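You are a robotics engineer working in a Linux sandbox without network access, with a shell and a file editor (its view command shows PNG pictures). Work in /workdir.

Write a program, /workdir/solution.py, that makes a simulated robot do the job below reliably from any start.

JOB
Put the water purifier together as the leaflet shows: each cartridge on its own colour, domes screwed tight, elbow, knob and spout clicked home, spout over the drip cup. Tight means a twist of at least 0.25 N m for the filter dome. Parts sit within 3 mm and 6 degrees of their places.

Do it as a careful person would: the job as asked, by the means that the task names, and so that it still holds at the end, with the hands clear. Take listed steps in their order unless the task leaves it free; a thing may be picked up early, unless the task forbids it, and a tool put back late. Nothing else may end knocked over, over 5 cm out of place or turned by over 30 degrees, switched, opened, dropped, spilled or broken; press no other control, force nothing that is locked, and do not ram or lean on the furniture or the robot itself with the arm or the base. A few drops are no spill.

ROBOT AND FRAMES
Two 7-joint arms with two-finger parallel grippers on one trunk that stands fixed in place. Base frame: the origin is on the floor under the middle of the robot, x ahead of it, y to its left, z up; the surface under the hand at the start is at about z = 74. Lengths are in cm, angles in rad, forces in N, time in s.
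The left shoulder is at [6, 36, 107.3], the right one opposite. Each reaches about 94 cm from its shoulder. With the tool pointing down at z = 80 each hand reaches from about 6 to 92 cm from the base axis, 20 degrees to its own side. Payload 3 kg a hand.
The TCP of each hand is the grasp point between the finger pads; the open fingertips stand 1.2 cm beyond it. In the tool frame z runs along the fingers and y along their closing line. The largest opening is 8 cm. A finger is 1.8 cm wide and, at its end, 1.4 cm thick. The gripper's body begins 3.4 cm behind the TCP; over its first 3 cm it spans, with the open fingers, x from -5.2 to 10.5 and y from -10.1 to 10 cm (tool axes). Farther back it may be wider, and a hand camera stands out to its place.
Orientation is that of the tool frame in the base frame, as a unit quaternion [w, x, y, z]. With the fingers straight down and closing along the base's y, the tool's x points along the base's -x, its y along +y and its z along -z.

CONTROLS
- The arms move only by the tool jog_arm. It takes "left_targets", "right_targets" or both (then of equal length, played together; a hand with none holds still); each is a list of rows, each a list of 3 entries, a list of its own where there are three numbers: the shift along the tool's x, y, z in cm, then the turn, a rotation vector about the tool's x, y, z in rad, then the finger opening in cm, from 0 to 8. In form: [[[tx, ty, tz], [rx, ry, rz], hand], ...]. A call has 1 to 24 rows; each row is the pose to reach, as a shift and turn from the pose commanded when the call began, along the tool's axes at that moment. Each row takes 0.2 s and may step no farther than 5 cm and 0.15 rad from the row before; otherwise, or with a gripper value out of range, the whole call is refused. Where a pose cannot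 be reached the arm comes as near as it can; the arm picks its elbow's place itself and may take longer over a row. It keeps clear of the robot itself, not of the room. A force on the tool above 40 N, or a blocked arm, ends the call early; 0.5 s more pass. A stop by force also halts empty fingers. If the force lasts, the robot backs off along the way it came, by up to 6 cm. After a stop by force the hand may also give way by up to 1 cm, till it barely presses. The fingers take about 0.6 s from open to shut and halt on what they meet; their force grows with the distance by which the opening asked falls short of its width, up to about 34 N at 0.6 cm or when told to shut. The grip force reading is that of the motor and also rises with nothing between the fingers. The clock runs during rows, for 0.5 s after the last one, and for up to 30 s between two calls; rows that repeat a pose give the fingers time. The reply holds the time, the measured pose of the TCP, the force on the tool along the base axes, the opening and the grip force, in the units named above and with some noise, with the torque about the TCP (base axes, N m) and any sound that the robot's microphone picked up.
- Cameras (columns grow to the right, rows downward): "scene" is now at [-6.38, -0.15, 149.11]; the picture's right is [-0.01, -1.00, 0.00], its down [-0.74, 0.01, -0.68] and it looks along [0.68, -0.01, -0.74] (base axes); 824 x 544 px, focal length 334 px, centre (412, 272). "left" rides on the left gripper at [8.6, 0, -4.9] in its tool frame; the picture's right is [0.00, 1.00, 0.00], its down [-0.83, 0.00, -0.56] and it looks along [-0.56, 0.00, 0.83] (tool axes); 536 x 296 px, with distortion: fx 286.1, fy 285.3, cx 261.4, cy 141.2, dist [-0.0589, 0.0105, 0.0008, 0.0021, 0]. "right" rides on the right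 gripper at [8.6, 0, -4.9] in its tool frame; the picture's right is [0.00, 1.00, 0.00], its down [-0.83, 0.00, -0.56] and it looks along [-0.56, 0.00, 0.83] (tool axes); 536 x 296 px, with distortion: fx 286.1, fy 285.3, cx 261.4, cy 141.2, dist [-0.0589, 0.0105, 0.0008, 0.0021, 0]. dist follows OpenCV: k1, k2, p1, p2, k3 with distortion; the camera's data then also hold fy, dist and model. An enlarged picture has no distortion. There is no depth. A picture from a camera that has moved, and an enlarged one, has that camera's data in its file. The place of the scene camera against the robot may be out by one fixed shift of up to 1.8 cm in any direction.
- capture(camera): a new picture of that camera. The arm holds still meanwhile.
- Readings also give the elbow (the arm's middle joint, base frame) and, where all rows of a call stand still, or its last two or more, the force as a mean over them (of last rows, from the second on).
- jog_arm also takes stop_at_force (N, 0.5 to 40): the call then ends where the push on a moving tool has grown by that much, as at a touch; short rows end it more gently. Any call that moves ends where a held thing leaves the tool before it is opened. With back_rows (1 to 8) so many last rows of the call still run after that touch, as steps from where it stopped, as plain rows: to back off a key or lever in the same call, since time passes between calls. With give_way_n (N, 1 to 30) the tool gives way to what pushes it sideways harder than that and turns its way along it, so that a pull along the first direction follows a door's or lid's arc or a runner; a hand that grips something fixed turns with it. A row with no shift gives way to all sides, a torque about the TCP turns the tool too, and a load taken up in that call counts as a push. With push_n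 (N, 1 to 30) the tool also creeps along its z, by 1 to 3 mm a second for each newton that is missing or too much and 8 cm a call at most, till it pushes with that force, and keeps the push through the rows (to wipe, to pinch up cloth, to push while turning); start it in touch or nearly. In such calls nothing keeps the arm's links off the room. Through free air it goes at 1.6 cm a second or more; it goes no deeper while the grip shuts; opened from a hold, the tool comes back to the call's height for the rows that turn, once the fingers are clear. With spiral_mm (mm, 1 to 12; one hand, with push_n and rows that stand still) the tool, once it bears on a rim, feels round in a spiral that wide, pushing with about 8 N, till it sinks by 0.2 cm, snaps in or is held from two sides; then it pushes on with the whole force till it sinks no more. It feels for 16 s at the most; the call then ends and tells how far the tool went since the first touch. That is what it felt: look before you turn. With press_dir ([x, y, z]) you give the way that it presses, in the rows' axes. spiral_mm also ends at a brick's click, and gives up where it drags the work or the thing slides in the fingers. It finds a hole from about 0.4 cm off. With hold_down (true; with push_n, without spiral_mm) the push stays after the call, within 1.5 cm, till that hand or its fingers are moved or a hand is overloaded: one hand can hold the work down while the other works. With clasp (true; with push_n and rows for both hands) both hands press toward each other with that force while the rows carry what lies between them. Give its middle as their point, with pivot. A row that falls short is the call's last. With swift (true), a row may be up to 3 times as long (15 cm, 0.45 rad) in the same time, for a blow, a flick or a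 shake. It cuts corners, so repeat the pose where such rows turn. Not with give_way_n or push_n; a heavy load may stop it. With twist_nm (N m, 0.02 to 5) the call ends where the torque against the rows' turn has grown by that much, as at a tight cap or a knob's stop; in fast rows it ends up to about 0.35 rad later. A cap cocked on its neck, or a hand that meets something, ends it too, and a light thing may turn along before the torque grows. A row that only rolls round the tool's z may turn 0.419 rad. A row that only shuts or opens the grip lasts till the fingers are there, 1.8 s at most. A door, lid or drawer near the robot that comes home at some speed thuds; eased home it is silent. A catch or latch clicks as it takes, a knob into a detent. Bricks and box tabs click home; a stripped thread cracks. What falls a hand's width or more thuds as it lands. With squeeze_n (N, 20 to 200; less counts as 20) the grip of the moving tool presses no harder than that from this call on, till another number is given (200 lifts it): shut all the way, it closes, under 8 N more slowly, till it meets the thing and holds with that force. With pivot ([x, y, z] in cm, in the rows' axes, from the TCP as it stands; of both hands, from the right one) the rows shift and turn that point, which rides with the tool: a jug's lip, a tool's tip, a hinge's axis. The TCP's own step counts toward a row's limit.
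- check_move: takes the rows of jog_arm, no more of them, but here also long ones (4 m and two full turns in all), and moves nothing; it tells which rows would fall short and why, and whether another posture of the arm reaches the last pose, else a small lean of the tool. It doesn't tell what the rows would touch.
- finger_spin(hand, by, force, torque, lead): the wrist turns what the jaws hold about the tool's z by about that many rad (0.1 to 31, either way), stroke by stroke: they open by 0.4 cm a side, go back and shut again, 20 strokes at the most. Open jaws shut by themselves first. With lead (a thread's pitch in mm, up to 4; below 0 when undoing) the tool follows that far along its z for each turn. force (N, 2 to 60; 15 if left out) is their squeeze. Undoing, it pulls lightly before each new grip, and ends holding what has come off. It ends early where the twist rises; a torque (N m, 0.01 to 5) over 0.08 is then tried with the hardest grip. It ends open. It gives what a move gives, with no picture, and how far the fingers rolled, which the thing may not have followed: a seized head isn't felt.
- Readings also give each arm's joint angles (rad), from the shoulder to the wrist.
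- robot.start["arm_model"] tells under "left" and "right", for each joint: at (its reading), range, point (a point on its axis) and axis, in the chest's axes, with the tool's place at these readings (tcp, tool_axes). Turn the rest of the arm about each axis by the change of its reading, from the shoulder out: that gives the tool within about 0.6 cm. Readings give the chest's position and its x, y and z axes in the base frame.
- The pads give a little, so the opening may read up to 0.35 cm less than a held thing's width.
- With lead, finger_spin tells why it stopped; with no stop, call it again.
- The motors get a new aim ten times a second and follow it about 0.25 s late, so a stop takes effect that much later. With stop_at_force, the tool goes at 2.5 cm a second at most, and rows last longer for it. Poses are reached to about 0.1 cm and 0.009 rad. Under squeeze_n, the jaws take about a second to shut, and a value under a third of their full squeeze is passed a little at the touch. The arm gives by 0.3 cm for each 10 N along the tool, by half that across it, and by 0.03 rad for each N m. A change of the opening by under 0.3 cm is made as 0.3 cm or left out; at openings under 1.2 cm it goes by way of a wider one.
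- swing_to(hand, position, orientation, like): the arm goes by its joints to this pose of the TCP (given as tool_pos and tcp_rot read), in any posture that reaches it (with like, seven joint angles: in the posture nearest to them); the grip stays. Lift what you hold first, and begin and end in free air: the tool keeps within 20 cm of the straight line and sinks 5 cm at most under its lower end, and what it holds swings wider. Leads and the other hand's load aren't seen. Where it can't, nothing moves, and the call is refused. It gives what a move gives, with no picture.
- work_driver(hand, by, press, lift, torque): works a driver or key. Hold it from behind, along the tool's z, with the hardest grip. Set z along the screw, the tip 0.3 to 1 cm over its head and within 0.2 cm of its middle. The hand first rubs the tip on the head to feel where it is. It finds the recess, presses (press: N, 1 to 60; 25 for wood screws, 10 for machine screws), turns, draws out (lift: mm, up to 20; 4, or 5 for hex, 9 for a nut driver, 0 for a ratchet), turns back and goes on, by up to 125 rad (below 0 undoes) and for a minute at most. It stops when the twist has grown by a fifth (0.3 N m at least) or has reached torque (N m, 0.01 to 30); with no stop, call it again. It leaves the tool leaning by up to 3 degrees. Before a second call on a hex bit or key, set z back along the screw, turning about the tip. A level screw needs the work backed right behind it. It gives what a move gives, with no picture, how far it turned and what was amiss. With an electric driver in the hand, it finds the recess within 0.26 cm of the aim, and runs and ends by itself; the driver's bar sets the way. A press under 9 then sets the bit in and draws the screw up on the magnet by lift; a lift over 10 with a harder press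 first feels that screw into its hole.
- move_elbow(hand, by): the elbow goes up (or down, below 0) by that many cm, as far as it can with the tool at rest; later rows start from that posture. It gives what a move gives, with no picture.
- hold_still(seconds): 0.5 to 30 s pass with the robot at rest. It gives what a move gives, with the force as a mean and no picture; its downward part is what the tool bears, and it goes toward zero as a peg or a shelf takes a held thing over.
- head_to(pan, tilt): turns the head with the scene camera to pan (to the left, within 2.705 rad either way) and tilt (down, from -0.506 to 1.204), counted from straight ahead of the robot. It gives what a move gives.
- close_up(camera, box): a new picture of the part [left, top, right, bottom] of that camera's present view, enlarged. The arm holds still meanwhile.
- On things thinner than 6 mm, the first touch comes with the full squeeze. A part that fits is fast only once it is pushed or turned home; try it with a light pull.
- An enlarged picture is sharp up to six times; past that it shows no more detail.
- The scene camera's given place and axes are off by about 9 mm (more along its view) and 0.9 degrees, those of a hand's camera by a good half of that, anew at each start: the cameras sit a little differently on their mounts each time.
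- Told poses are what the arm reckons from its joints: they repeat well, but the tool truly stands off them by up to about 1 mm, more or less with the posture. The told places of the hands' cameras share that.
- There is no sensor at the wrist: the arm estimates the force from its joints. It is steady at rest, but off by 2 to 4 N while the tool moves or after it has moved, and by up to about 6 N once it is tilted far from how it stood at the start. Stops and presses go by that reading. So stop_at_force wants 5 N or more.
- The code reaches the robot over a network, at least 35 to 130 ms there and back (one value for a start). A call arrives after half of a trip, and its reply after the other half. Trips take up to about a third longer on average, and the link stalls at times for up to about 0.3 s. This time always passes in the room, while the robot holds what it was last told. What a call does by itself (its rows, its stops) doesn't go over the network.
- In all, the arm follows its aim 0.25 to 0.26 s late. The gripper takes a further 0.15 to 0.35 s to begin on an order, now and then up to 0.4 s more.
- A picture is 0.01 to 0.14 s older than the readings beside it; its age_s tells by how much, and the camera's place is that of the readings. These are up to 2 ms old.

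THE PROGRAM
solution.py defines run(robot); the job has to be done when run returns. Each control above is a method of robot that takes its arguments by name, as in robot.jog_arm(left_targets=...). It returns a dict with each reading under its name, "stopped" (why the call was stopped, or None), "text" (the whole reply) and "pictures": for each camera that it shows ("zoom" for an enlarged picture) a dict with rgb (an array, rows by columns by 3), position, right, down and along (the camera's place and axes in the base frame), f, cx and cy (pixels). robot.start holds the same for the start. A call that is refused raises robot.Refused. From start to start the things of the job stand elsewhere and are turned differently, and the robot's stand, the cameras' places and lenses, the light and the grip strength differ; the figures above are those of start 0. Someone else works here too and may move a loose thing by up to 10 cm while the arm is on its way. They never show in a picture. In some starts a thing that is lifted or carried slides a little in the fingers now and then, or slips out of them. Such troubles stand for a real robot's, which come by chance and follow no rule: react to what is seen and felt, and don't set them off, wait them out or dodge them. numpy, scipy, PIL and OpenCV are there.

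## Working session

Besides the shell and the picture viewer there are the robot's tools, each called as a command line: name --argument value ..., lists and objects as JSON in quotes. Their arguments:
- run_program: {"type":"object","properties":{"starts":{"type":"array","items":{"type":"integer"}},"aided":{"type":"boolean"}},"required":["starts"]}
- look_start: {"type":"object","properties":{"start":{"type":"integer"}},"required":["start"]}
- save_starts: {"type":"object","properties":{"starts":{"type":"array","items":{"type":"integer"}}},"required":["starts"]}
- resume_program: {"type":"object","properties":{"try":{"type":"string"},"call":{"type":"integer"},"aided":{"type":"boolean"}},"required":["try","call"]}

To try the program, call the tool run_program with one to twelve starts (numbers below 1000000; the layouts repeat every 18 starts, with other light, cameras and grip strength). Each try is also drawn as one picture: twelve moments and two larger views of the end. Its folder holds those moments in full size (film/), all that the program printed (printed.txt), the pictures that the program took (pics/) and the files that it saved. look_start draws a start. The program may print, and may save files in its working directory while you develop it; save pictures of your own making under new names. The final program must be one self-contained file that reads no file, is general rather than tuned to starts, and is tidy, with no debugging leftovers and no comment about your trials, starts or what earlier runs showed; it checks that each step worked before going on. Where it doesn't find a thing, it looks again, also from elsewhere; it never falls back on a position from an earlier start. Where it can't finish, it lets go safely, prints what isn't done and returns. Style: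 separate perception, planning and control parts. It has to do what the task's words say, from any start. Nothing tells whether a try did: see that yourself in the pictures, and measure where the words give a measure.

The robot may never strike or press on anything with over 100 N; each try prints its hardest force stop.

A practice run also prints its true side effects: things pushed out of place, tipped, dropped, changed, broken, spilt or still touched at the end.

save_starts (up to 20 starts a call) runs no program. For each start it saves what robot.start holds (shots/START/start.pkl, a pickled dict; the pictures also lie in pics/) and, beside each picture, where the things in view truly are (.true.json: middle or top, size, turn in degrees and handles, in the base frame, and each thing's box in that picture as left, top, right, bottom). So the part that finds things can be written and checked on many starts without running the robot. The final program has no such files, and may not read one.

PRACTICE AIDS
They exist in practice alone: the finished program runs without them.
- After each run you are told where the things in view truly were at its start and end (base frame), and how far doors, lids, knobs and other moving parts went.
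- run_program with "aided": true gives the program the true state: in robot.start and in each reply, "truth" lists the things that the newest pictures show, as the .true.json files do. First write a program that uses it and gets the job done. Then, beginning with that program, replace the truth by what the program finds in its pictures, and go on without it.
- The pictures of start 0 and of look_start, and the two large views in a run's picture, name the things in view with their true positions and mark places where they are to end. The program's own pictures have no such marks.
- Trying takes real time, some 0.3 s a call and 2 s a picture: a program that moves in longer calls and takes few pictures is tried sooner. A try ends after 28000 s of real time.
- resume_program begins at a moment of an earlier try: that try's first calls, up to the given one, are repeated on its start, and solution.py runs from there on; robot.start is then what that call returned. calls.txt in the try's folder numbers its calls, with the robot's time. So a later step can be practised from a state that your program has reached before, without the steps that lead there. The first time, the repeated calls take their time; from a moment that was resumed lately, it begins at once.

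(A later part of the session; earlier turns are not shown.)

```bash
cd /workdir && cat src/k_skills.py src/l_job.py
```

```text
# ======================================================================================
# Control: picking, placing and fastening
# ======================================================================================

HOVER = 1.0                      # height over a seat at which a part is lined up with it
FIRM_PUSHES = (26.0, 33.0)       # N
TIGHT = 0.4                      # N m; a dome counts as tight from 0.25 on


class Skills:
    """What one hand does with one part. Each skill checks its result, and raises a Setback if that is wrong."""

    def __init__(self, rig, world, planner, sight):
        self.rig, self.world, self.planner, self.sight = rig, world, planner, sight
        self.last_visit = None

    # ---- Coming and going ----

    def approach(self, visit, thing, height, target):
        """Takes the hand through the air and, if its target is still there, down till it is that high over a visit."""
        rig, planner, hand = self.rig, self.planner, visit.hand
        self.last_visit, way = visit, planner.way_down(hand, visit)
        entry = rig.arms[hand].follow(paced(way[::-1], 3.0), visit.posture)[0][-1]
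        rig.travel(planner, hand, entry, lambda posture: planner.can_follow(hand, way, posture, thing))
        if not planner.can_follow(hand, way, rig.posture(hand), thing):
            raise Setback(f"the {hand} arm cannot come down from where it is")
        if target:
            self.sight.confirm(hand, target)
        if not rig.loads[hand]:
            rig.openings[hand] = visit.grip.opening
        rig.move(hand, [*way[:2], raised(way[2], height)], CAREFUL)

    def withdraw(self, hand, back=0.0):
        """Backs the hand off along its fingers, and raises it over the parts."""
        rig = self.rig
        start = backed(rig.aims[hand], back)
        above, entry = self.planner.aloft(start, self.planner.swept_balls(hand))
        rig.move(hand, [start, raised(start, min(1.5, above[2, 3] - start[2, 3]))], 0.6)
        rig.move(hand, [above, entry], 2.5)
        self.last_visit = None

    # ---- Picking ----

    def grasp(self, visit, thing):
        rig, hand, grip = self.rig, visit.hand, visit.grip
        self.approach(visit, thing, 3.0, thing)
        self.sight.confirm(hand, thing)
        rig.lead(hand, [backed(visit.tool, grip.back), visit.tool], 0.4, stop_at_force=TOUCH)
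        if rig.miss(hand, visit.tool) > 0.3:
            raise Setback(f"the fingers met something on their way to the {thing.kind.name}")
        rig.set_fingers(hand, 0.0, squeeze_n=thing.kind.squeeze)
        if not rig.holds(hand, grip):
            raise Setback(f"the fingers missed the {thing.kind.name}")
        rig.loads[hand] = Load(thing, grip, inverse(visit.tool) @ unspun(visit.part, thing.pose))

    def pick(self, visit, thing):
        self.grasp(visit, thing)
        self.withdraw(visit.hand)
        self.rig.heard = ""
        self.sight.measure_load(visit.hand)
        self.sight.watch(visit.hand)

    # ---- Drawing things over the table ----

    def stroke(self, visit, thing, berth):
        """Sets the shut fingertips on the part and draws it toward the berth; it may lag behind them."""
        rig, hand = self.rig, visit.hand
        self.approach(visit, thing, 1.5, thing)
        if rig.feel(hand, raised(visit.tool, -1.3), 5.0) < -1.15:
            raise Setback(f"the fingertips missed the {thing.kind.name}")
        rig.rub(hand, berth.rest @ inverse(thing.pose) @ rig.aims[hand], 6.0)
        thing.pose = blend(thing.pose, berth.rest, [0.55])[0]
        self.withdraw(hand)

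    def haul(self, visit, base, berth):
        """Draws the base over the table by one of its necks."""
        rig, hand = self.rig, visit.hand
        self.grasp(visit, base)
        try:
            rig.lead(hand, [berth.rest @ inverse(base.pose) @ visit.tool], 0.2, stop_at_force=30.0)
        finally:
            self.let_go(hand, rig.tool(hand), berth)
        self.sight.measure_base(hand, 1.0)

    # ---- Placing ----

    def line_up(self, hand, place, seat, height):
        """Brings the load exactly over a place on its seat; returns the tool's pose that puts it there."""
        rig = self.rig
        self.sight.measure_load(hand)
        if seat:
            self.sight.measure_seat(hand, seat, (seat.pose @ place)[:3, 3])
        load, target = rig.loads[hand], seat.pose @ place if seat else place
        if load.thing.kind.shape.fold > 1:
            target = unspun(target, rig.tool(hand) @ load.frame)
        tool = target @ inverse(load.frame)
        rig.trim(hand, raised(tool, height))
        return tool

    def lower(self, visit, berth):
        """Lowers the load till it touches its berth, and makes sure that it has gone in."""
        rig, hand, seat = self.rig, visit.hand, berth.seat
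        thing, entry = rig.loads[hand].thing, min(berth.depth, 1.6)
        place, inside = inverse(seat.pose) @ visit.part if seat else visit.part, max(0.3, entry - 0.3) if seat else 0.8
        self.approach(visit, thing, berth.depth + HOVER + 0.5, seat)
        tool = self.line_up(hand, place, seat, berth.depth + HOVER)
        if berth.depth > entry:
            if rig.feel(hand, raised(tool, HOVER), stride=0.4) > 0.3:
                raise Setback(f"the {thing.kind.name} does not pass over what is under it")
            tool = self.line_up(hand, place, seat, HOVER)
        for attempt in range(3):
            if rig.feel(hand, raised(tool, -0.1)) >= inside and attempt and seat:
                rig.rub(hand, rig.aims[hand], TOUCH, spiral_mm=4)
                tool = raised(rig.tool(hand), -rig.height_over(hand, tool))
            say('left %.2f' % rig.height_over(hand, tool), (rig.tool(hand) - tool)[:2, 3].round(2))  # DEV
            rig.check_load(hand)
            if rig.height_over(hand, tool) < inside:
                return tool
            rig.move(hand, [raised(tool, entry + HOVER)], 0.6)
            tool = self.line_up(hand, place, seat, entry + HOVER)
        raise Setback(f"the {thing.kind.name} does not go in")

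    def deliver(self, hand, berths):
        """Lowers the load into the best of the berths; returns the tool's pose there, and that berth."""
        visit, berth = self.planner.placing(hand, berths) if berths else (None, None)
        if visit is None:
            raise Setback(f"the {self.rig.loads[hand].thing.kind.name} cannot be put there as it is held")
        return self.lower(visit, berth), berth

    def let_go(self, hand, tool, berth):
        """Leaves the load, which has been brought to its berth by that pose of the tool."""
        rig = self.rig
        (thing, grip, frame), rig.loads[hand] = rig.loads[hand], None
        self.world.move(thing, berth.rest @ inverse(berth.release) @ tool @ frame)
        rig.set_fingers(hand, grip.opening)
        self.withdraw(hand, grip.back)

    def put_down(self, hand):
        """Leaves the load on a free part of the table, or failing that on whatever is under it."""
        rig, planner, thing = self.rig, self.planner, self.rig.loads[hand].thing
        for berths in (planner.berths(thing, [hand], False), planner.berths(thing, [hand], True), planner.makeshifts(hand)):
            try:
                tool, berth = self.deliver(hand, berths)
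                break
            except Setback:
                self.withdraw(hand)
        else:
            rig.feel(hand, raised(rig.aims[hand], TABLE_Z - rig.aims[hand][2, 3]), stride=0.5)
            tool, berth = rig.tool(hand), Berth(np.eye(4), np.eye(4), None, 0.0, 0.0)
        self.let_go(hand, tool, berth)

    # ---- Fastening; each tells whether the load is home ----

    def settle(self, hand, tool):
        return self.rig.height_over(hand, tool) < 0.3

    def push(self, hand, tool):
        for force, gap in zip(FIRM_PUSHES, (0.08, 0.2)):
            if self.rig.height_over(hand, tool) > gap:
                self.rig.press(hand, tool, force)
        return self.settle(hand, tool)

    def click(self, hand, tool):
        for force in FIRM_PUSHES:
            if "snap" not in self.rig.heard:
                self.rig.press(hand, tool, force)
        return "snap" in self.rig.heard

    def screw(self, hand, tool):
        """A dome that gets tight too soon sits askew on its thread, and is undone again."""
        rig = self.rig
        for _ in range(3):
            rig.call("finger_spin", hand=hand, by=24.0, force=20.0, torque=TIGHT, lead=THREAD_LEAD_MM)
            if "torque asked for" in rig.readings["text"]:
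                if rig.height_over(hand, tool) < -0.4 * DOME_SINK:
                    return True
                break
        rig.call("finger_spin", hand=hand, by=-18.0, force=30.0, lead=-THREAD_LEAD_MM)
        return False

    # ---- After a setback ----

    def recover(self):
        """Gets both hands up in the air, and empty."""
        rig, hand, back = self.rig, self.rig.busy_hand, 0.0
        if hand is None:
            return
        if self.last_visit:
            self.planner.failed.append(self.last_visit.tool)
            back = self.last_visit.grip.back * (rig.miss(hand, self.last_visit.tool) < 3)
        if load := rig.loads[hand]:
            rig.set_fingers(hand, 0.0)
            width, load.thing.score = rig.width(hand), 0.0
            rig.loads[hand] = load._replace(grip=load.grip._replace(width=width)) if width > 0.2 else None
            if not rig.loads[hand]:
                self.world.things.remove(load.thing)
        if not rig.loads[hand] and rig.openings[hand] < 1:
            rig.set_fingers(hand, min(rig.width(hand) + 1.3, 8.0))
        self.withdraw(hand, 0.0 if rig.loads[hand] else back)
        if rig.loads[hand]:
            self.put_down(hand)
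# ======================================================================================
# The job: the leaflet's steps, one after the other
# ======================================================================================

PATIENCE = 7               # setbacks that one step may suffer
MOST_MOVES = 24            # moves that one step may take


class Job:
    def __init__(self, robot):
        self.rig, self.world = Rig(robot), World()
        DEVLOG['world'], DEVLOG['job'] = self.world, self  # DEV
        self.planner = Planner(self.world, self.rig)
        self.sight = Sight(self.rig, self.world, self.planner)
        self.skills = Skills(self.rig, self.world, self.planner, self.sight)
        self.tactics = None
        self.balky = None          # a part that stands in its seat, but has to be set in afresh

    def measured_move(self, step, goal):
        """The next move, planned after a close look at the part that it concerns."""
        measured = [self.world.the(BASE)]
        while True:
            move = self.tactics.next_move(step, goal)
            things = [move.thing] if move else self.tactics.loose(step.kind)
            thing = next((thing for thing in things if thing not in measured), None)
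            if thing is None and move is None:
                raise Setback(f"no {step.kind.name} can be " + ("taken to its place" if things else "seen"))
            if thing is None:
                return move
            self.sight.refresh(thing, move and move.visit)
            measured.append(thing)

    def advance(self, step):
        """Makes one move toward the step's end."""
        goal, skills = self.tactics.goal_of(step), self.skills
        cost, thing, visit, berth = self.measured_move(step, goal)
        log_plan(step, cost, thing, visit, berth, goal)  # DEV
        if visit.grip is TIPS:
            skills.stroke(visit, thing, berth)
        elif thing.kind is BASE:
            skills.haul(visit, thing, berth)
        elif berth is goal:
            self.fit(step, thing, visit, goal)
        else:
            skills.pick(visit, thing)
            skills.let_go(visit.hand, *skills.deliver(visit.hand, [berth]))

    def fit(self, step, part, visit, goal):
        """Brings the part to its seat unless it is in it already, takes it home, and checks that it sits there."""
        skills, hand = self.skills, visit.hand
        lodged = step.fasten != "settle" and part is not self.balky and self.tactics.lodged(part, goal)
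        if lodged:
            skills.grasp(visit, part)
            tool = raised(visit.tool, goal.release[2, 3] - visit.part[2, 3])
        else:
            skills.pick(visit, part)
            tool, _ = skills.deliver(hand, [goal])
        try:
            part.home = step if getattr(skills, step.fasten)(hand, tool) else None
            self.balky = part if lodged else None
            say('home', bool(part.home), 'left %.2f' % self.rig.height_over(hand, tool))  # DEV
        finally:
            skills.let_go(hand, tool, goal)
        if part.home:
            self.sight.check_seat(part, self.rig.hand_view(hand, part.hull))
        if not part.home:
            raise Setback(f"the {part.kind.name} is not home")

    def look_round(self):
        """Surveys the table; if that fails, again with the head turned aside."""
        pan, tilt = self.rig.readings["head pan, tilt"]
        for aside in (0.0, -0.25, 0.25):
            try:
                if aside:
                    self.rig.call("head_to", pan=pan + aside, tilt=tilt)
                self.sight.survey()
                self.tactics = Tactics(self.world, self.planner)
                snapshot(self, 'world.pkl')  # DEV
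                return
            except Setback as setback:
                print(f"Setback: {setback}.")

    def assemble(self):
        """Works through the steps, and ends with a look at the whole. After a setback it takes stock first."""
        moves, setbacks, reviewed, shaken = Counter(), Counter(), False, False
        while self.tactics.open_steps() or not reviewed:
            step = next(iter(self.tactics.open_steps()), None)
            if setbacks[id(step)] > PATIENCE or moves[id(step)] > MOST_MOVES:
                return
            try:
                if shaken or step is None:
                    self.skills.recover()
                    self.sight.review()
                    reviewed, shaken = True, False
                else:
                    reviewed = False
                    moves[id(step)] += 1
                    self.advance(step)
            except Exception as setback:
                print(f"Setback: {setback}.")
                log_setback(setback)  # DEV
                setbacks[id(step)] += 1
                shaken = True

    def leave(self):
        """Lets go of everything, takes the hands clear, and tells what is not done."""
        for action in (self.skills.recover, lambda: self.rig.park(self.planner)):
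            try:
                action()
            except Setback as setback:
                print(f"Setback: {setback}.")
        if self.tactics is None:
            print("Nothing is done: the purifier's base could not be measured.")
        elif self.tactics.open_steps():
            print("Not fitted:", ", ".join(step.kind.name for step in self.tactics.open_steps()) + ".")
        else:
            print("The purifier is put together.")


def run(robot):
    job = Job(robot)
    try:
        job.look_round()
        if job.tactics:
            job.assemble()
    finally:
        job.leave()
        log_end(job)  # DEV
```

```bash
cd /workdir && cat src/e_fit.py src/i_rig.py
```

```text
# ======================================================================================
# Perception: matching shapes to pictures
# ======================================================================================

# Lowest and highest brightness, warmth and greenness of each colour, counted from the table's.
TONE_RANGES = {
    "white": ((0.25, -0.6, 0.06), (3.0, -0.1, 0.2)),
    "black": ((-5.0, -0.7, 0.04), (-0.42, 0.15, 0.2)),
    "slate": ((-5.0, -0.7, 0.04), (0.3, 0.15, 0.2)),
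    "orange": ((-2.0, 0.5, -0.22), (1.0, 3.0, 0.04)),
    "blue": ((-2.0, -4.0, 0.08), (0.7, -0.9, 1.0)),
    "red": ((-2.0, 0.3, -1.0), (0.7, 2.0, -0.26)),
    "deck": ((0.3, -0.8, 0.08), (1.2, -0.48, 0.2)),
    "wood": ((-0.1, 0.0, 0.055), (0.7, 0.6, 0.13)),
    "metal": ((-2.0, -0.6, 0.08), (2.0, 0.3, 0.3)),
    "glass": ((-0.6, -0.65, 0.06), (0.5, -0.15, 0.25)),
    "felt": ((-0.2, -0.35, 0.06), (0.6, 0.05, 0.15)),
    "table": ((-0.9, -0.2, -0.05), (0.35, 0.3, 0.025)),
}
TONE_LOW, TONE_HIGH = (np.array([TONE_RANGES[colour][end] for colour in COLOURS], np.float32) for end in (0, 1))
SHEEN = np.float32([{"metal": 0.7, "glass": 0.5, "white": 0.2}.get(colour, 0) for colour in COLOURS])   # takes any tone
TONE_SLACK = np.array([0.25, 0.12, 0.035], np.float32)

GROUPS = np.r_[np.arange(0, EDGE_COUNT + 1, 16), EDGE_COUNT + SKIN_COUNT, EDGE_COUNT + SKIN_COUNT + HALO_COUNT]

Match = namedtuple("Match", "pose score share")       # share: how much of the shape was in sight
Sightings = namedtuple("Sightings", "view points planes weights")
RANDOM = np.random.default_rng(0)


def likeness(view, tones, colours):
    """How well tones from the view fit colours (given by their numbers), from 0 to 1."""
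    tones = tones - view.table_tone
    outside = np.maximum(TONE_LOW[colours] - tones, tones - TONE_HIGH[colours]) / TONE_SLACK
    return np.clip(1 - np.maximum(np.maximum(outside[..., 0], outside[..., 1]), outside[..., 2]), 0, 1)


def evidence(shape, poses, view, tolerance):
    """For each pose the support by each sector of the edges, by skin and by halo, and the share of each that is in sight."""
    template, poses = shape.as_seen(poses, view.eye)
    local = (inverse(view.frame) @ poses).astype(np.float32)
    points = local[:, :3, :3] @ template.points + local[:, :3, 3:]
    tangents = local[:, :3, :3] @ template.tangents
    depth = np.maximum(points[:, 2], 1e-3)
    flat = points[:, :2] / depth[:, None]
    row, column, seen = view.cells(np.moveaxis(flat, 1, 2) * np.float32(view.f) + view.middle.astype(np.float32), depth)
    run = tangents[:, :2] - flat[:, :, :EDGE_COUNT] * tangents[:, 2:]
    way = np.round(np.arctan2(run[:, 1], run[:, 0]) * (EDGE_WAYS / np.pi)).astype(np.int32) % EDGE_WAYS
    edges = view.edge_map(np.hypot(tolerance, shape.blur) * view.f / np.median(local[:, 2, 3].clip(5)))
    support = np.empty(seen.shape, np.float32)
    support[:, :EDGE_COUNT] = edges[way, row[:, :EDGE_COUNT], column[:, :EDGE_COUNT]] / np.float32(255)
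    support[:, EDGE_COUNT:] = likeness(view, view.tones[row[:, EDGE_COUNT:], column[:, EDGE_COUNT:]], template.colours)
    support[:, EDGE_COUNT:] = np.maximum(np.abs(support[:, EDGE_COUNT:] - (np.arange(SKIN_COUNT + HALO_COUNT) >= SKIN_COUNT)),
                                         SHEEN[template.colours])
    return np.stack([np.add.reduceat(values, GROUPS[:-1], 1, np.float32) / np.diff(GROUPS) for values in (support * seen, seen)])


def scores(shape, poses, views, tolerance):
    """How well each pose fits the views (0 to 1), and how much of the shape the best view has in sight."""
    total, share = np.zeros((2, len(poses), len(GROUPS) - 1)), np.zeros(len(poses))
    for view, start in itertools.product(views, range(0, len(poses), 2000)):
        some = np.s_[start:start + 2000]
        found = evidence(shape, poses[some], view, tolerance)
        total[:, some] += found
        share[some] = np.maximum(share[some], found[1, :, :-2].mean(1))
    doubt = 0.08 * len(views) + 0.3 * (1 - share[:, None])
    *sectors, skin, halo = ((total[0] + doubt * (0.3, 0.3, 0.3, 0.3, 0.3, 0.4, 0.7)) / (total[1] + doubt)).T
    edges = np.exp(np.mean(np.log(np.add(sectors, 0.03)), 0)) - 0.03
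    return edges * (0.15 + 0.85 * skin) * (0.6 + 0.4 * halo), share


def distinct(shape, poses, values, count, apart):
    """The best poses that differ from each other by that much at some point of the shape."""
    probes = shape.centre + shape.size * np.array([EZ, -EZ] + ([] if shape.fold > 1 else [EX]))
    order = np.argsort(-values)
    marks, chosen = apply(poses[order], probes), []
    while len(order) and len(chosen) < count:
        chosen.append(order[0])
        keep = norm(marks - marks[0]).max(1) > apart
        order, marks = order[keep], marks[keep]
    return poses[chosen]


def climb(shape, poses, views, spread, tolerances, crowd=100):
    """Improves each pose by sampling round it; the spread gives shifts and turns along the base's axes."""
    spread = np.asarray(spread, float)
    centres = apply(poses, shape.centre)[:, None]
    mean, sigma = np.zeros((len(poses), 1, 6)), np.tile(spread, (len(poses), 1, 1))
    rows, best = np.arange(len(poses))[:, None], np.zeros((len(poses), 1, 6))
    for tolerance in tolerances:
        steps = np.concatenate([best, mean, mean + sigma * RANDOM.normal(size=(len(poses), crowd, 6))], 1)
        tried = nudged(poses[:, None], steps, centres)
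        values = scores(shape, tried.reshape(-1, 4, 4), views, tolerance)[0]
        values = values.reshape(steps.shape[:2]) * (1 - 0.004 * np.sum((steps / (spread + 1e-9)) ** 2, -1))
        order = np.argsort(-values, 1)
        elite = steps[rows, order[:, :crowd // 10]]
        best, mean = elite[:, :1], elite.mean(1, keepdims=True)
        sigma = 0.75 * elite.std(1, keepdims=True) + 0.2 * sigma
    return tried[rows[:, 0], order[:, 0]]


def sightings(shape, frame, view, reach):
    """Finds the shape's edges in the view, within reach of where the pose puts them."""
    edges = shape.outline(apply(inverse(frame), view.eye))
    edges = edges[(edges[:, 6] > 0) & view.shows(apply(frame, edges[:, :3]))]
    if len(edges) < 6:
        return Sightings(view, np.zeros((0, 3)), np.zeros((0, 3)), np.zeros(0))
    pixels, depth = view.project(apply(frame, edges[:, :3]))
    along = unit(view.project(apply(frame, edges[:, :3] + 0.01 * edges[:, 3:6]))[0] - pixels)
    across, scale = along[:, ::-1] * (1, -1), view.f / np.median(depth)
    span = max(2.0, reach * scale)
    offsets, profile = np.arange(-span - 1, span + 1.01, 0.5), 0
    for shift in (-2, -1, 0, 1, 2):
        grid = (pixels[:, None] + offsets[:, None] * across[:, None] + shift * along[:, None]).astype(np.float32)
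        profile += cv2.remap(view.contrast, grid[..., 0], grid[..., 1], cv2.INTER_LINEAR, None, cv2.BORDER_REPLICATE)
    slope = norm(profile[:, 2:] - profile[:, :-2]) / 5
    before, crest, after = slope[:, :-2], slope[:, 1:-1], slope[:, 2:]
    merit = np.sqrt(crest) * np.exp(-(offsets[2:-2] / span) ** 2) * ((crest >= after) & (crest > before))
    pick = np.arange(len(edges)), merit.argmax(1)
    fine = 0.25 * (before - after)[pick] / np.minimum((before - 2 * crest + after)[pick], -1e-9)
    found = pixels + (offsets[2:-2][pick[1]] + np.clip(fine, -0.5, 0.5))[:, None] * across
    planes = unit(np.cross(np.column_stack([(found - view.middle) / view.f, np.ones(len(found))]),
                           np.column_stack([along, np.zeros(len(found))])))
    weights = ramp(crest[pick], 0.012, 0.05) * (merit[pick] > 0)
    return Sightings(view, edges[:, :3], planes, weights / (0.02 + 0.6 / scale) ** 2 * min(1, 50 / len(edges)))


def misses(frame, seen):
    """By how many cm the shape's edges miss the edges that were seen."""
    return np.sum(apply(inverse(seen.view.frame) @ frame, seen.points) * seen.planes, -1)


def offset_of(frame, reference, centre):
    """The shift of the centre and the turn that lead from the reference to the pose."""
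    return np.r_[apply(frame, centre) - apply(reference, centre), turn_vector(frame[:3, :3] @ reference[:3, :3].T)]


def misplacement(shape, frame, place):
    """The shift and the turn by which a pose is off a place, leaving out turns that do not matter."""
    return offset_of(unspun(frame, place) if shape.fold > 1 else frame, place, shape.centre)


def adjust(shape, frame, all_seen, prior, spread, tolerance, camera=None):
    """The pose that best explains the sightings; with a camera, its mount's error is found as well."""
    stiffness = 1 / np.maximum(np.r_[spread, camera.mount_spread if camera else np.zeros(6)], 1e-5) ** 2
    for softness in (3, 2, 1, 1):
        centre = apply(frame, shape.centre)
        drift = offset_of(camera.mount_error, np.eye(4), np.zeros(3)) if camera else np.zeros(6)
        normal, pull = np.diag(stiffness), -stiffness * np.r_[offset_of(frame, prior, shape.centre), drift]
        for seen in all_seen:
            points, planes = apply(frame, seen.points), seen.planes @ seen.view.frame[:3, :3].T
            told_points, told_planes = (vectors @ seen.view.told[:3, :3] for vectors in (points - seen.view.eye, planes))
            mine = seen.view.camera is camera
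            rows = np.hstack([planes, np.cross(points - centre, planes),
                              -told_planes * mine, -np.cross(told_points, told_planes) * mine])
            miss = misses(frame, seen)
            weights = seen.weights / (1 + (miss / (softness * max(tolerance, 0.7 / seen.view.scale_at(centre)))) ** 2) ** 2
            normal, pull = normal + rows.T @ (rows * weights[:, None]), pull - rows.T @ (weights * miss)
        step = np.linalg.solve(normal, pull)
        frame = nudged(frame, step[:6], centre)
        if camera:
            camera.mount_error = nudged(camera.mount_error, step[6:])
    return frame


def refine(shape, frame, views, spread, prior=None, reaches=(0.25, 0.15, 0.08, 0.06), camera=None):
    """Fits the pose finely to the edges in the views; it may stray from the prior by about the spread."""
    prior = frame if prior is None else prior
    for reach in reaches:
        all_seen = [sightings(shape, frame, view, reach) for view in views]
        frame = adjust(shape, frame, all_seen, prior, spread, reach / 3, camera)
    return frame


def snugness(shape, frame, views):
    """The share of the shape's edges that lie right on an edge in the views."""
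    hits = []
    for view in views:
        seen = sightings(shape, frame, view, 0.25)
        tolerance = max(0.05 + shape.blur / 4, 0.8 / view.scale_at(frame[:3, 3]))
        hits += list((np.abs(misses(frame, seen)) < tolerance) & (seen.weights > 0))
    return np.mean(hits or [0])


def judged(shape, frame, views, tolerance=0.1):
    score, share = scores(shape, frame[None], views, tolerance)
    return Match(frame, float(score[0]), float(share[0]))


def best_fit(shape, guesses, views, spread, count=4):
    """The best match that grows from the best few of the guesses, which may be off by the spread."""
    coarse = max(1.2 * spread[0], 0.15)
    values = scores(shape, guesses, views, coarse)[0]
    tolerances = np.geomspace(coarse, 0.12, 5 if coarse < 0.6 else 7)
    starts = climb(shape, distinct(shape, guesses, values, count, 0.6 + 0.1 * shape.size), views, spread, tolerances)
    values = scores(shape, starts, views, 0.12)[0]
    fits = [refine(shape, start, views, 1.5 * np.asarray(spread)) for start in starts[values >= 0.8 * values.max()]]
    return max((judged(shape, frame, views) for frame in fits), key=lambda match: match.score)
# ======================================================================================
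# Control: the robot's moves, grips and pictures
# ======================================================================================

# Lengths of a row in cm.
BRISK, CAREFUL, CREEPING = 4.0, 1.3, 0.1
TOUCH = 8.0                # N at which a guarded move ends
GIVE = 0.05                # cm by which the arm may give for each N
PICTURE_SIZES = {"scene": np.array([824, 544]), "left": np.array([536, 296]), "right": np.array([536, 296])}


class Rig:
    """The robot, with what it last reported."""

    def __init__(self, robot):
        self.robot, self.readings = robot, robot.start
        chest = pose(self.readings["chest position"], np.transpose(self.readings["chest axes"]))
        self.arms = {hand: Arm(self.readings["arm_model"][hand], chest, inward) for hand, inward in zip(HANDS, (-EY, EY))}
        self.cameras = {"scene": Camera(1.2, 0.02), "left": Camera(), "right": Camera()}
        self.openings, self.loads = dict.fromkeys(HANDS, 8.0), dict.fromkeys(HANDS)
        self.aims = {hand: self.tool(hand) for hand in HANDS}      # the poses commanded, as far as they are known
        self.busy_hand, self.heard = None, ""

    # ---- Readings ----

    def posture(self, hand):
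        return np.array(self.readings[f"{hand}_joint angles"], float)

    def tool(self, hand):
        return pose(self.readings[f"{hand}_tool_pos"],
                    Rotation.from_quat(np.roll(self.readings[f"{hand}_tcp_rot"], -1)).as_matrix())

    def width(self, hand):
        return self.readings[f"{hand}_width"]

    def holds(self, hand, grip):
        """Whether the fingers stand as far apart as they do on the part."""
        return max(grip.width - 0.75, 0.15) < self.width(hand) < grip.width + 0.5

    # ---- Moves ----

    def call(self, name, **arguments):
        """Calls a control; tells whether it ran to its end."""
        try:
            self.readings = getattr(self.robot, name)(**arguments)
        except self.robot.Refused as refusal:
            raise Setback(f"{name} was refused: {refusal}") from None
        self.heard += self.readings["text"]
        if "hand" in arguments:
            self.aims[arguments["hand"]] = self.tool(arguments["hand"])
        log_call(name, arguments, self.readings)  # DEV
        return not self.readings["stopped"]

    def jog(self, hand, tools, **options):
        """Leads the tool through the poses, a row each; tells whether it got to the last."""
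        for start in range(0, len(tools), 22):
            some = tools[start:start + 22]
            rows = [[step[:3, 3].tolist(), turn_vector(step[:3, :3]).tolist(), float(self.openings[hand])]
                    for step in inverse(self.aims[hand]) @ some]
            arrived = self.call("jog_arm", **{f"{hand}_targets": rows}, **options)
            near, pressing = self.miss(hand, some[-1]) < 0.2, "stop_at_force" in options
            self.aims[hand] = blend(some[-1], self.tool(hand), [0.4 * near if arrived and (near or pressing) else 1])[0]
            if not arrived:
                return False
        return True

    def lead(self, hand, way, stride, **options):
        """Leads the tool on straight lines through the poses of a way; tells whether nothing stopped it."""
        return self.jog(hand, paced(np.array([self.aims[hand], *way]), stride, min(0.125, 0.04 + stride / 25)), **options)

    def miss(self, hand, tool):
        errors = pose_errors(tool, self.tool(hand))
        return max(100 * norm(errors[:3]), 10 * norm(errors[3:]))

    def move(self, hand, way, stride):
        """Leads the tool along a way on which it should meet nothing."""
        if not self.lead(hand, way, stride) or self.miss(hand, way[-1]) > 0.8:
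            raise Setback(f"the {hand} hand did not get where it should ({self.readings['stopped']})")
        self.check_load(hand)

    def trim(self, hand, tool):
        """Brings the tool exactly to a pose nearby."""
        for near in (0.06, 0.1):
            if self.miss(hand, tool) > near:
                self.move(hand, [tool], 0.6)

    def height_over(self, hand, tool):
        return self.tool(hand)[2, 3] - tool[2, 3]

    def feel(self, hand, tool, force=TOUCH, stride=0.2):
        """Lowers the tool to a pose unless it meets so much force; returns how high above that pose it ends."""
        self.lead(hand, [tool], stride, stop_at_force=force)
        return self.height_over(hand, tool)

    def press(self, hand, tool, force):
        """Pushes down toward a pose with that force, and eases off again."""
        self.feel(hand, raised(tool, -force * GIVE), force, CREEPING)
        slack = self.height_over(hand, self.aims[hand])
        if slack > 0.1:
            self.lead(hand, [raised(self.aims[hand], slack)], 0.4)

    def rub(self, hand, tool, force, **options):
        """Leads the tool to a pose while it bears down with that force."""
        self.lead(hand, [tool], 0.4, push_n=force, press_dir=(-self.aims[hand][2, :3]).tolist(), **options)

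    def swing(self, hand, route):
        """Goes along the postures by the joints, in legs short enough to keep to them."""
        longest, last = 4 if self.loads[hand] else 9, 0
        leg = longest
        while last < len(route) - 1:
            ahead = min(last + leg, len(route) - 1)
            tool = self.arms[hand].tool(route[ahead])
            try:
                arrived = self.call("swing_to", hand=hand, position=tool[:3, 3].tolist(), like=route[ahead].tolist(),
                                    orientation=np.roll(Rotation.from_matrix(tool[:3, :3]).as_quat(), 1).tolist())
            except Setback:
                if leg == 1:
                    raise
                leg //= 2
                continue
            if not arrived:
                raise Setback(f"a swing was stopped: {self.readings['stopped']}")
            self.check_load(hand)
            last, leg = ahead, longest

    def travel(self, planner, hand, goal, will_do=None):
        """Takes the hand through the air to a posture, or to another with the same pose of the tool that will do."""
        if hand != self.busy_hand:
            resting, self.busy_hand = self.busy_hand, hand
            if resting:
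                self.fly(planner, resting, PARKED)
        self.fly(planner, hand, goal, will_do)

    def fly(self, planner, hand, goal, will_do=None):
        if np.abs(self.posture(hand) - goal).max() < 0.02:
            return
        tools = planner.glide(hand, planner.route(hand, goal))
        if tools is not None:
            if not self.jog(hand, tools):
                raise Setback(f"the {hand} hand was stopped on its way: {self.readings['stopped']}")
            self.check_load(hand)
            there = self.miss(hand, tools[-1]) < 1.0
            if there and (will_do(self.posture(hand)) if will_do else np.abs(self.posture(hand) - goal).max() < 0.45):
                return
        self.swing(hand, planner.route(hand, goal))

    def park(self, planner):
        for hand in HANDS:
            self.fly(planner, hand, PARKED)
        self.busy_hand = None

    # ---- Fingers ----

    def set_fingers(self, hand, opening, **options):
        self.openings[hand] = opening
        self.jog(hand, np.array([self.aims[hand]] * 2), **options)

    def check_load(self, hand):
        load = self.loads[hand]
        if load and not self.holds(hand, load.grip):
            raise Setback(f"the {load.thing.kind.name} slipped out of the fingers")

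    # ---- Pictures ----

    def body_in_view_of(self, camera):
        return [solid for hand in HANDS for solid in (finger_solids(self.tool(hand), self.width(hand)) if hand == camera
                                                      else self.arms[hand].body(self.posture(hand), self.width(hand)))]

    def enlarged(self, camera, middle, size):
        """A picture of a part of the camera's view, kept inside its frame."""
        whole = PICTURE_SIZES[camera]
        size = whole * np.clip(np.max(size / whole), 1 / 6, 1)
        corner = np.clip(middle - size / 2, 0, whole - size)
        return self.robot.close_up(camera=camera, box=[int(edge) for edge in (*corner, *(corner + size))])["pictures"]["zoom"]

    def hand_view(self, hand, points=None, border=1.5):
        """What the hand's camera shows of the points and a border round them, or of everything."""
        middle, size = PICTURE_SIZES[hand] / 2, PICTURE_SIZES[hand]
        if points is not None:
            lens = self.robot.start["pictures"][hand]
            local = apply(inverse(self.tool(hand) @ CAMERA_MOUNT), points)
            scales = lens["f"] / np.maximum(local[:, 2:], 3.0)
            pixels = np.clip(local[:, :2] * scales + (lens["cx"], lens["cy"]), 0, size)
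            low, high = (pixels - border * scales).min(0), (pixels + border * scales).max(0)
            middle, size = (low + high) / 2, high - low
        picture = self.enlarged(hand, middle, size)
        log_picture(picture, hand, self)  # DEV
        return View(picture, self.cameras[hand], self.body_in_view_of(hand))

    def scene_view(self):
        return View(self.robot.capture(camera="scene")["pictures"]["scene"], self.cameras["scene"],
                    self.body_in_view_of("scene"))

    def mosaic(self, points):
        """The scene camera's view of the points, joined from enlarged pictures."""
        whole = self.robot.capture(camera="scene")["pictures"]["scene"]
        pixels = np.clip(View(whole, self.cameras["scene"]).project(points)[0], 0, PICTURE_SIZES["scene"])
        low, high, size = pixels.min(0), pixels.max(0), PICTURE_SIZES["scene"] / 4
        columns, rows = (np.linspace(low[i] + size[i] / 2, high[i] - size[i] / 2,
                                     max(int(np.ceil((high[i] - low[i] - 10) / (size[i] - 10))), 1)) for i in (0, 1))
        tiles = [self.enlarged("scene", np.array([column, row]), size) for row in rows for column in columns]
        picture = stitched(whole, tiles)
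        log_picture(picture, "scene", self)  # DEV
        return View(picture, self.cameras["scene"], self.body_in_view_of("scene"))
```

```bash
cd /workdir && cat src/g_world.py
```

```text
# ======================================================================================
# Perception: what is known of the table and the things on it
# ======================================================================================

SURE, LIKELY = 0.5, 0.28      # scores of a match
SEAM = 0.3                    # width of the dark seam between the table and the wall
FIRST_DOUBT = 4.0             # how far off things may be before the cameras are calibrated
SNUG = 0.46                   # the share of its edges that a close look must bear out


class Thing:
    """A part or a fixture at its pose."""

    def __init__(self, kind, frame, score=1.0):
        self.kind, self.pose, self.score = kind, frame, score
        self.home = None           # the step of the job by which it has been fitted

    @property
    def solids(self):
        return carried(self.pose, self.kind.shape.solids)

    @property
    def hull(self):
        return apply(self.pose, self.kind.shape.hull)

    @property
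    def centre(self):
        return apply(self.pose, self.kind.shape.centre)

    @property
    def rolls(self):
        return self.kind.shape.fold > 1 and abs(self.pose[2, 2]) < 0.3


def flat_grid(low, high, step, z=0.0):
    x, y = np.meshgrid(*(np.arange(low[i], high[i] + 1e-6, step) for i in (0, 1)), indexing="ij")
    return np.stack([x, y, np.full_like(x, z)], -1)


class World:
    def __init__(self):
        self.things = []
        self.table, self.table_bounds = pose((0, 0, TABLE_Z)), np.array([(20.0, -85.0), (115.0, 70.0)])
        self.walls, self.clutter = [], []
        self.paint = {}            # the colour round each neck
        self.mirages = []          # matches that a closer look did not bear out
        self.doubt = FIRST_DOUBT   # how far off all of this may be

    def all_of(self, *kinds):
        return [thing for thing in self.things if thing.kind in kinds]

    def the(self, kind):
        return next(iter(self.all_of(kind)), None)

    @property
    def parts(self):
        return self.all_of(*KIT)

    def missing(self):
        """The kinds of the kit, as often as a part of that kind is still to be found."""
        return [kind for index, kind in enumerate(KIT) if KIT[:index + 1].count(kind) > len(self.all_of(kind))]

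    def discard(self, part):
        self.things.remove(part)
        self.mirages.append(part)

    def move(self, thing, frame):
        """Gives a thing a new pose; the base takes along all that is fitted on it."""
        for part in self.parts if thing.kind is BASE else ():
            if part.home:
                part.pose = frame @ inverse(thing.pose) @ part.pose
        thing.pose = frame

    def solids(self, *without):
        return [solid for thing in self.things if thing not in without for solid in thing.solids]

    def obstacles(self, *without):
        """All that the robot has to keep clear of, but the table top."""
        return self.solids(*without) + self.walls + self.clutter

    def tall_obstacles(self):
        return self.walls + self.clutter + [solid for leaflet in self.all_of(LEAFLET) for solid in leaflet.solids]

    def table_top(self, height=0.0):
        return cuboid((self.table_bounds[0, 0] - 3, -200, -30), (200, 200, height), self.table)

    def slab(self, *without):
        """The table with the room that parts may take up on it."""
        return self.table_top(self.ceiling(*without) - TABLE_Z)

    def ceiling(self, *without):
        """The height of the tallest part."""
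        tops = [thing.hull[:, 2].max() for thing in self.parts if thing not in without]
        return max(tops + [TABLE_Z + DOME_HEIGHT])

    def holes(self):
        return [(thing, thing.pose @ hole) for kind, holes in ((BOARD, BOARD_HOLES), (BLOCK, BLOCK_HOLES))
                for thing in self.all_of(kind) for hole in holes]

    def table_points(self, step, margin=0.0):
        grid = flat_grid(self.table_bounds[0] + margin, self.table_bounds[1] - margin, step)
        return apply(self.table, grid.reshape(-1, 3))

    def overlap(self, kind, frames, *without):
        """How deep the inside of a part at these poses reaches into the known things."""
        inside = [solid.frame[:3, 3] for solid in kind.shape.solids if solid.frame[2, 3] > 0]
        points = apply(frames, kind.shape.hull if kind is RING else np.array(inside))
        depths = [-distances(solid, points).min(-1) for solid in self.solids(*without)]
        return np.max(depths + [np.zeros(frames.shape[:-2])], 0)


class Ground:
    """The heights of the fixtures' tops over the table."""
    CELL, CORNER = 0.2, np.array([-10.0, -120.0])
    SLOPES = np.array(list(itertools.product((0, -1, 1), repeat=2)))

    def __init__(self, world):
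        self.heights = np.zeros((1100, 800), np.float32)
        boxes = [solid for thing in world.all_of(BASE, BOARD, BLOCK) for solid in thing.solids]
        for corners in sorted(map(hull_points, boxes), key=lambda corners: corners[:, 2].max()):
            outline = cv2.convexHull(np.round((corners[:, :2] - self.CORNER) / self.CELL).astype(np.int32))
            cv2.fillConvexPoly(self.heights, outline, float(corners[:, 2].max() - TABLE_Z))

    def rested(self, shape, frame, spots):
        """A rest pose set down on each spot of the table, lifted and tipped where it comes to lie on a fixture."""
        frames, balance = pose(spots) @ frame, apply(frame, shape.balance)
        hull = apply(frame, shape.hull)
        hull = hull[np.argsort(hull[:, 2])]
        feet = hull[np.unique(np.round(hull[:, :2] * 3.5 / shape.size), axis=0, return_index=True)[1]]
        cells = np.round((spots[:, None, :2] + feet[:, :2] - self.CORNER) / self.CELL).astype(int)
        needed = self.heights[cells[..., 1].clip(0, 1099), cells[..., 0].clip(0, 799)] - feet[:, 2]
        some = np.nonzero(needed.max(1) > 0.1)[0]
        if len(some):
            slopes, rows = np.zeros((len(some), 2)), np.arange(len(some))
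            for step in (0.25, 0.15, 0.08, 0.04):
                tried = slopes[:, None] + step * self.SLOPES
                lifts = (needed[some, None] - tried @ (feet - balance)[:, :2].T).max(-1)
                slopes = tried[rows, lifts.argmin(1)]
            steps = np.column_stack([0 * slopes, lifts.min(1), slopes[:, 1], -slopes[:, 0], 0 * rows])
            frames[some] = nudged(frames[some], steps, spots[some] + balance)
        return frames


def colour_mask(view, colour, reach):
    """At half size, how much the picture has of the colour within so many pixels. Metal shows by its edges."""
    if COLOURS[colour] == "metal":
        return view.edge_map(reach).max(0)[1::2, 1::2] / np.float32(255)
    return cv2.dilate(likeness(view, view.tones[1::2, 1::2], colour), np.ones((int(reach / 2) + 1,) * 2, np.uint8))


def rough_guesses(kind, rests, view, spots, step, ground=None, count=20000):
    """The rest poses on the spots at which the view has most of the kind's colours."""
    shape, scale = kind.shape, view.scale_at(spots.mean(0))
    probes = shape.skin[spread_over(14, len(shape.skin))]
    colours, which = np.unique(probes[:, 3].astype(int), return_inverse=True)
    masks = np.stack([colour_mask(view, colour, 0.8 * step * scale) for colour in colours])
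    masks = np.maximum(masks, 0.5 * SHEEN[colours, None, None])
    amount = cv2.blur(masks.max(0) - masks.min(), (int(0.75 * shape.size * scale) + 1,) * 2)
    found = []
    for rest in rests:
        row, column, _ = view.cells(*view.project(spots + apply(rest, shape.centre)))
        near = spots[amount[row // 2 - 1, column // 2 - 1] > 0.05]
        for frame in kind.headings(rest, min(0.25, 1.4 * step / shape.size)) @ rest:
            frames = ground.rested(shape, frame, near) if ground else pose(near) @ frame
            row, column, seen = view.cells(*view.project(apply(frames, probes[:, :3])))
            values = np.where(seen, masks[which, row // 2 - 1, column // 2 - 1], 0.4).mean(1) * (seen.mean(1) > 0.3)
            best = np.argsort(-values)[:min(np.sum(values > 0.5), count // 8)]
            found.append((values[best], near[best], frames[best]))
    values, places, frames = (np.concatenate(column) for column in zip(*found))
    patches = np.floor(places / (4 * step)) @ (1e6, 1e3, 1)
    order = np.lexsort((-values - 0.02 * RANDOM.random(len(values)), patches))
    rank = np.arange(len(order)) - np.searchsorted(patches[order], patches[order])
    return frames[order[np.argsort((rank + 3) / values[order] ** 4)[:count]]]


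def fixture_spread(kind):
    step = 0.08 * kind.shape.size
    return np.array([0.6 * step, 0.6 * step, 0.03, 0, 0, 0.07])


def find_fixture(world, kind, view):
    """Looks for the base, the leaflet or a piece of wood, and enters it or its new pose."""
    view.cover(claimed=[solid for thing in world.things if thing.kind not in KIT + [kind] for solid in thing.solids])
    spots, base = world.table_points(max(0.08 * kind.shape.size, 0.6)), world.the(BASE)
    if base is not None:
        spots = spots[norm(spots - base.centre) < (15 if kind is BASE else 45)]
    guesses = rough_guesses(kind, kind.rests, view, spots, 0.08 * kind.shape.size)
    if kind is LEAFLET:
        guesses = guesses[guesses[:, 0, 2] < -0.5]
    if len(guesses):
        match = best_fit(kind.shape, guesses, [view], fixture_spread(kind), count=6)
        log_match("fixture", kind, match, [view])  # DEV
        if match.score > 0.22 and world.the(kind):
            world.move(world.the(kind), match.pose)
            world.the(kind).score = 1.0
        elif match.score > 0.22:
            world.things.append(Thing(kind, match.pose))
    return world.the(kind)


def find_table(world, view):
    """Fits the table's outline. Walls are taken to stand along its edges, but for the front one."""
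    grid = flat_grid((5, -110), (135, 90), 0.5, TABLE_Z).reshape(-1, 3)
    tones, seen = view.cover(claimed=world.solids()).tones_at(grid)
    worth = np.where(seen, likeness(view, tones, COLOURS.index("table")) - 0.4, -0.02)

    def outline(heading):
        places = grid[:, :2] @ turn(heading * EZ)[:2, :2]
        bounds, total = np.array([(45.0, -15.0), (75.0, 25.0)]), 0
        for axis in (0, 1, 0, 1):
            within = (places[:, 1 - axis] > bounds[0, 1 - axis]) & (places[:, 1 - axis] < bounds[1, 1 - axis])
            sums = np.cumsum(np.bincount(((places[within, axis] + 200) * 4).astype(int), worth[within], 1600))
            last = np.argmax(sums - np.minimum.accumulate(sums))
            first = np.argmin(sums[:last + 1])
            bounds[:, axis], total = np.array([first + 1, last + 1]) / 4 - 200, sums[last] - sums[first]
        return total, heading, bounds

    heading = max(outline(heading)[:2] for heading in np.arange(-0.6, 0.6, 0.04))[1]
    _, heading, bounds = max((outline(heading + change) for change in np.arange(-0.04, 0.04, 0.004)), key=lambda o: o[0])
    world.table, world.table_bounds = pose((0, 0, TABLE_Z)) @ spin(heading), bounds
    (_, right), (back, left) = bounds
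    world.walls = [cuboid((-100, right - 30, -30), (back + 30, right, 150), world.table),
                   cuboid((back, right - 30, -30), (back + 30, left + 100, 150), world.table)]


def fit_wall(world, view):
    """Puts the side wall exactly on the line where the table's hue ends."""
    (front, right), (back, _) = world.table_bounds
    grid = flat_grid((front + 2, right - 3), (back - 5, right + 2), 0.05)[::8]
    tones, seen = view.cover(claimed=world.solids()).tones_at(apply(world.table, grid))
    hues = cv2.blur(tones[..., 1:] * (1, 4), (3, 5))
    steps = np.minimum(norm(np.roll(hues, 3, 1) - np.roll(hues, -3, 1)), 0.4)
    steps *= cv2.erode(seen.astype(np.uint8), np.ones((5, 9), np.uint8))
    ends = np.array(list(itertools.product(range(5, grid.shape[1] - 5), repeat=2)))
    lines = np.round(np.linspace(*ends.T, len(grid))).astype(int)
    first, last = ends[np.take_along_axis(steps, lines, 1).sum(0).argmax()]
    along = grid[-1, last] - grid[0, first]
    seam = world.table @ pose(grid[0, first]) @ spin(np.arctan2(along[1], along[0]))
    world.walls[0] = cuboid((-150, -30, -30), (150, -SEAM, 150), seam)


def resting_fit(kind, guesses, views, count=4):
    """The best match near the rest poses; the part is taken to lie otherwise only if that fits much better."""
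    sway = min(0.2, 0.8 / kind.shape.size)
    match = best_fit(kind.shape, guesses, views, (0.3, 0.3, 0.02, 0.1 * sway, 0.1 * sway, 0.12), count)
    for _ in range(3 if match.score > 0.2 else 0):
        leaning = best_fit(kind.shape, match.pose[None], views, (0.25, 0.25, 0.25, sway, sway, 0.1))
        if leaning.score < 1.1 * match.score:
            break
        match = leaning
    return match


def find_parts(world, view, fallen=False):
    """Looks for the parts that are missing, the clearest first, and enters them."""
    step, base, ground, guesses = 0.5, world.the(BASE), Ground(world), {}
    spots = world.table_points(step, -1.0)
    spots = spots[(norm(spots - base.centre) < 70) & (np.abs(view.project(spots)[0] - (view.width / 2, view.height / 2))
                                                      < (0.6 * view.width, 0.7 * view.height)).all(1)]
    spots = spots[fallen | (distances(base.solids[0], spots + EZ) > 0.5)]
    for least in (SURE, (SURE + LIKELY) / 2, LIKELY) if len(spots) else ():
        for kind in world.missing():
            claimed = [solid for part in world.parts for solid in part.solids]
            claimed += [cylinder(1.3, -1.4, 0, base.pose @ ELBOW_SOCKET)]
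            claimed += clutter_in(world, view) if kind in (GRID, SPOUT) else []
            view.cover(world.solids(*world.parts) + world.walls, claimed)
            if kind not in guesses:
                frames = [rough_guesses(kind, kind.rests if fallen else kind.usual_rests, view, spots, step, ground)]
                frames += [hole @ kind.headings(tilted(90), 0.12) for _, hole in world.holes() * kind.plug]
                frames = np.concatenate(frames)
                values = scores(kind.shape, frames, [view], 0.4)[0] if len(frames) else np.zeros(0)
                guesses[kind] = frames[np.argsort(-values)[:1500]]
            frames = guesses[kind][world.overlap(kind, guesses[kind]) < 0.3]
            for other in world.all_of(kind) + [mirage for mirage in world.mirages if mirage.kind is kind]:
                frames = frames[norm(apply(frames, kind.shape.centre) - other.centre) > 2.0]
            if len(frames):
                match = resting_fit(kind, frames, [view], 6)
                log_match("find", kind, match, [view])  # DEV
                if match.score > least and match.share > 0.4 and world.overlap(kind, match.pose) < 0.5:
                    world.things.append(Thing(kind, match.pose, match.score * (1 - kind.shape.blur)))


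def local_fit(world, thing, views):
    """The best match for a part near where it is thought to be, however it rests."""
    kind, shape, ground = thing.kind, thing.kind.shape, Ground(world)
    sway = min(0.25, 0.8 / shape.size)
    free = best_fit(shape, thing.pose[None], views, (0.3, 0.3, 0.25, sway, sway, sway))
    spots = flat_grid(thing.centre - 1.2, thing.centre + 1.2, 0.4, TABLE_Z).reshape(-1, 3)
    choices = [(free.score / 1.1, free)]
    for rests, odds in ((kind.usual_rests, 1.0), (kind.rests[len(kind.usual_rests):], 0.7)):
        guesses = [ground.rested(shape, frame, spots) for rest in rests
                   for frame in kind.headings(rest, min(0.25, 0.7 / shape.size)) @ rest]
        guesses += [hole @ kind.headings(tilted(90), 0.08) for _, hole in world.holes() * (kind.plug and odds == 1)
                    if norm(hole[:3, 3] - thing.pose[:3, 3]) < 3]
        if guesses:
            match = resting_fit(kind, np.concatenate(guesses), views)
            choices.append((match.score * odds, match))
    return max(choices, key=lambda choice: choice[0])[1]


def held_fit(shape, frame, view):
    """The match of a part between the pads, which let it shift along them and turn about their closing line."""
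    spread = np.array([0.12, 0.04, 0.12, 0.015, 0.04, 0.015])
    near = judged(shape, refine(shape, frame, [view], spread), [view])
    far = best_fit(shape, frame[None], [view], spread * (3, 1.5, 3, 2, 3, 2))
    return far if far.score > max(1.15 * near.score, LIKELY) else near


def clutter_in(world, view):
    """Boxes round what else the view shows on the table."""
    step = 1.0
    grid = flat_grid(world.table_bounds[0] + 2, world.table_bounds[1] + (-2, 30), step)
    tones, seen = view.cover(claimed=world.solids()).tones_at(apply(world.table, grid))
    foreign = (seen & (likeness(view, tones, COLOURS.index("table")) < 0.3)).astype(np.uint8)
    foreign = cv2.morphologyEx(cv2.morphologyEx(foreign, cv2.MORPH_CLOSE, np.ones((3, 3), np.uint8)),
                               cv2.MORPH_OPEN, np.ones((6, 6), np.uint8))
    count, labels = cv2.connectedComponents(foreign)
    boxes = []
    for label in range(1, count):
        points = grid[labels == label]
        height = 5.0 if len(points) * step ** 2 < 1000 else 28.0
        for front in np.arange(points[:, 0].min(), points[:, 0].max(), 10):
            strip = points[(points[:, 0] >= front) & (points[:, 0] <= front + 10)]
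            boxes.append(cuboid(strip.min(0) - (1, 1, 0), strip.max(0) + (0, 0, height), world.table))
    return boxes
```

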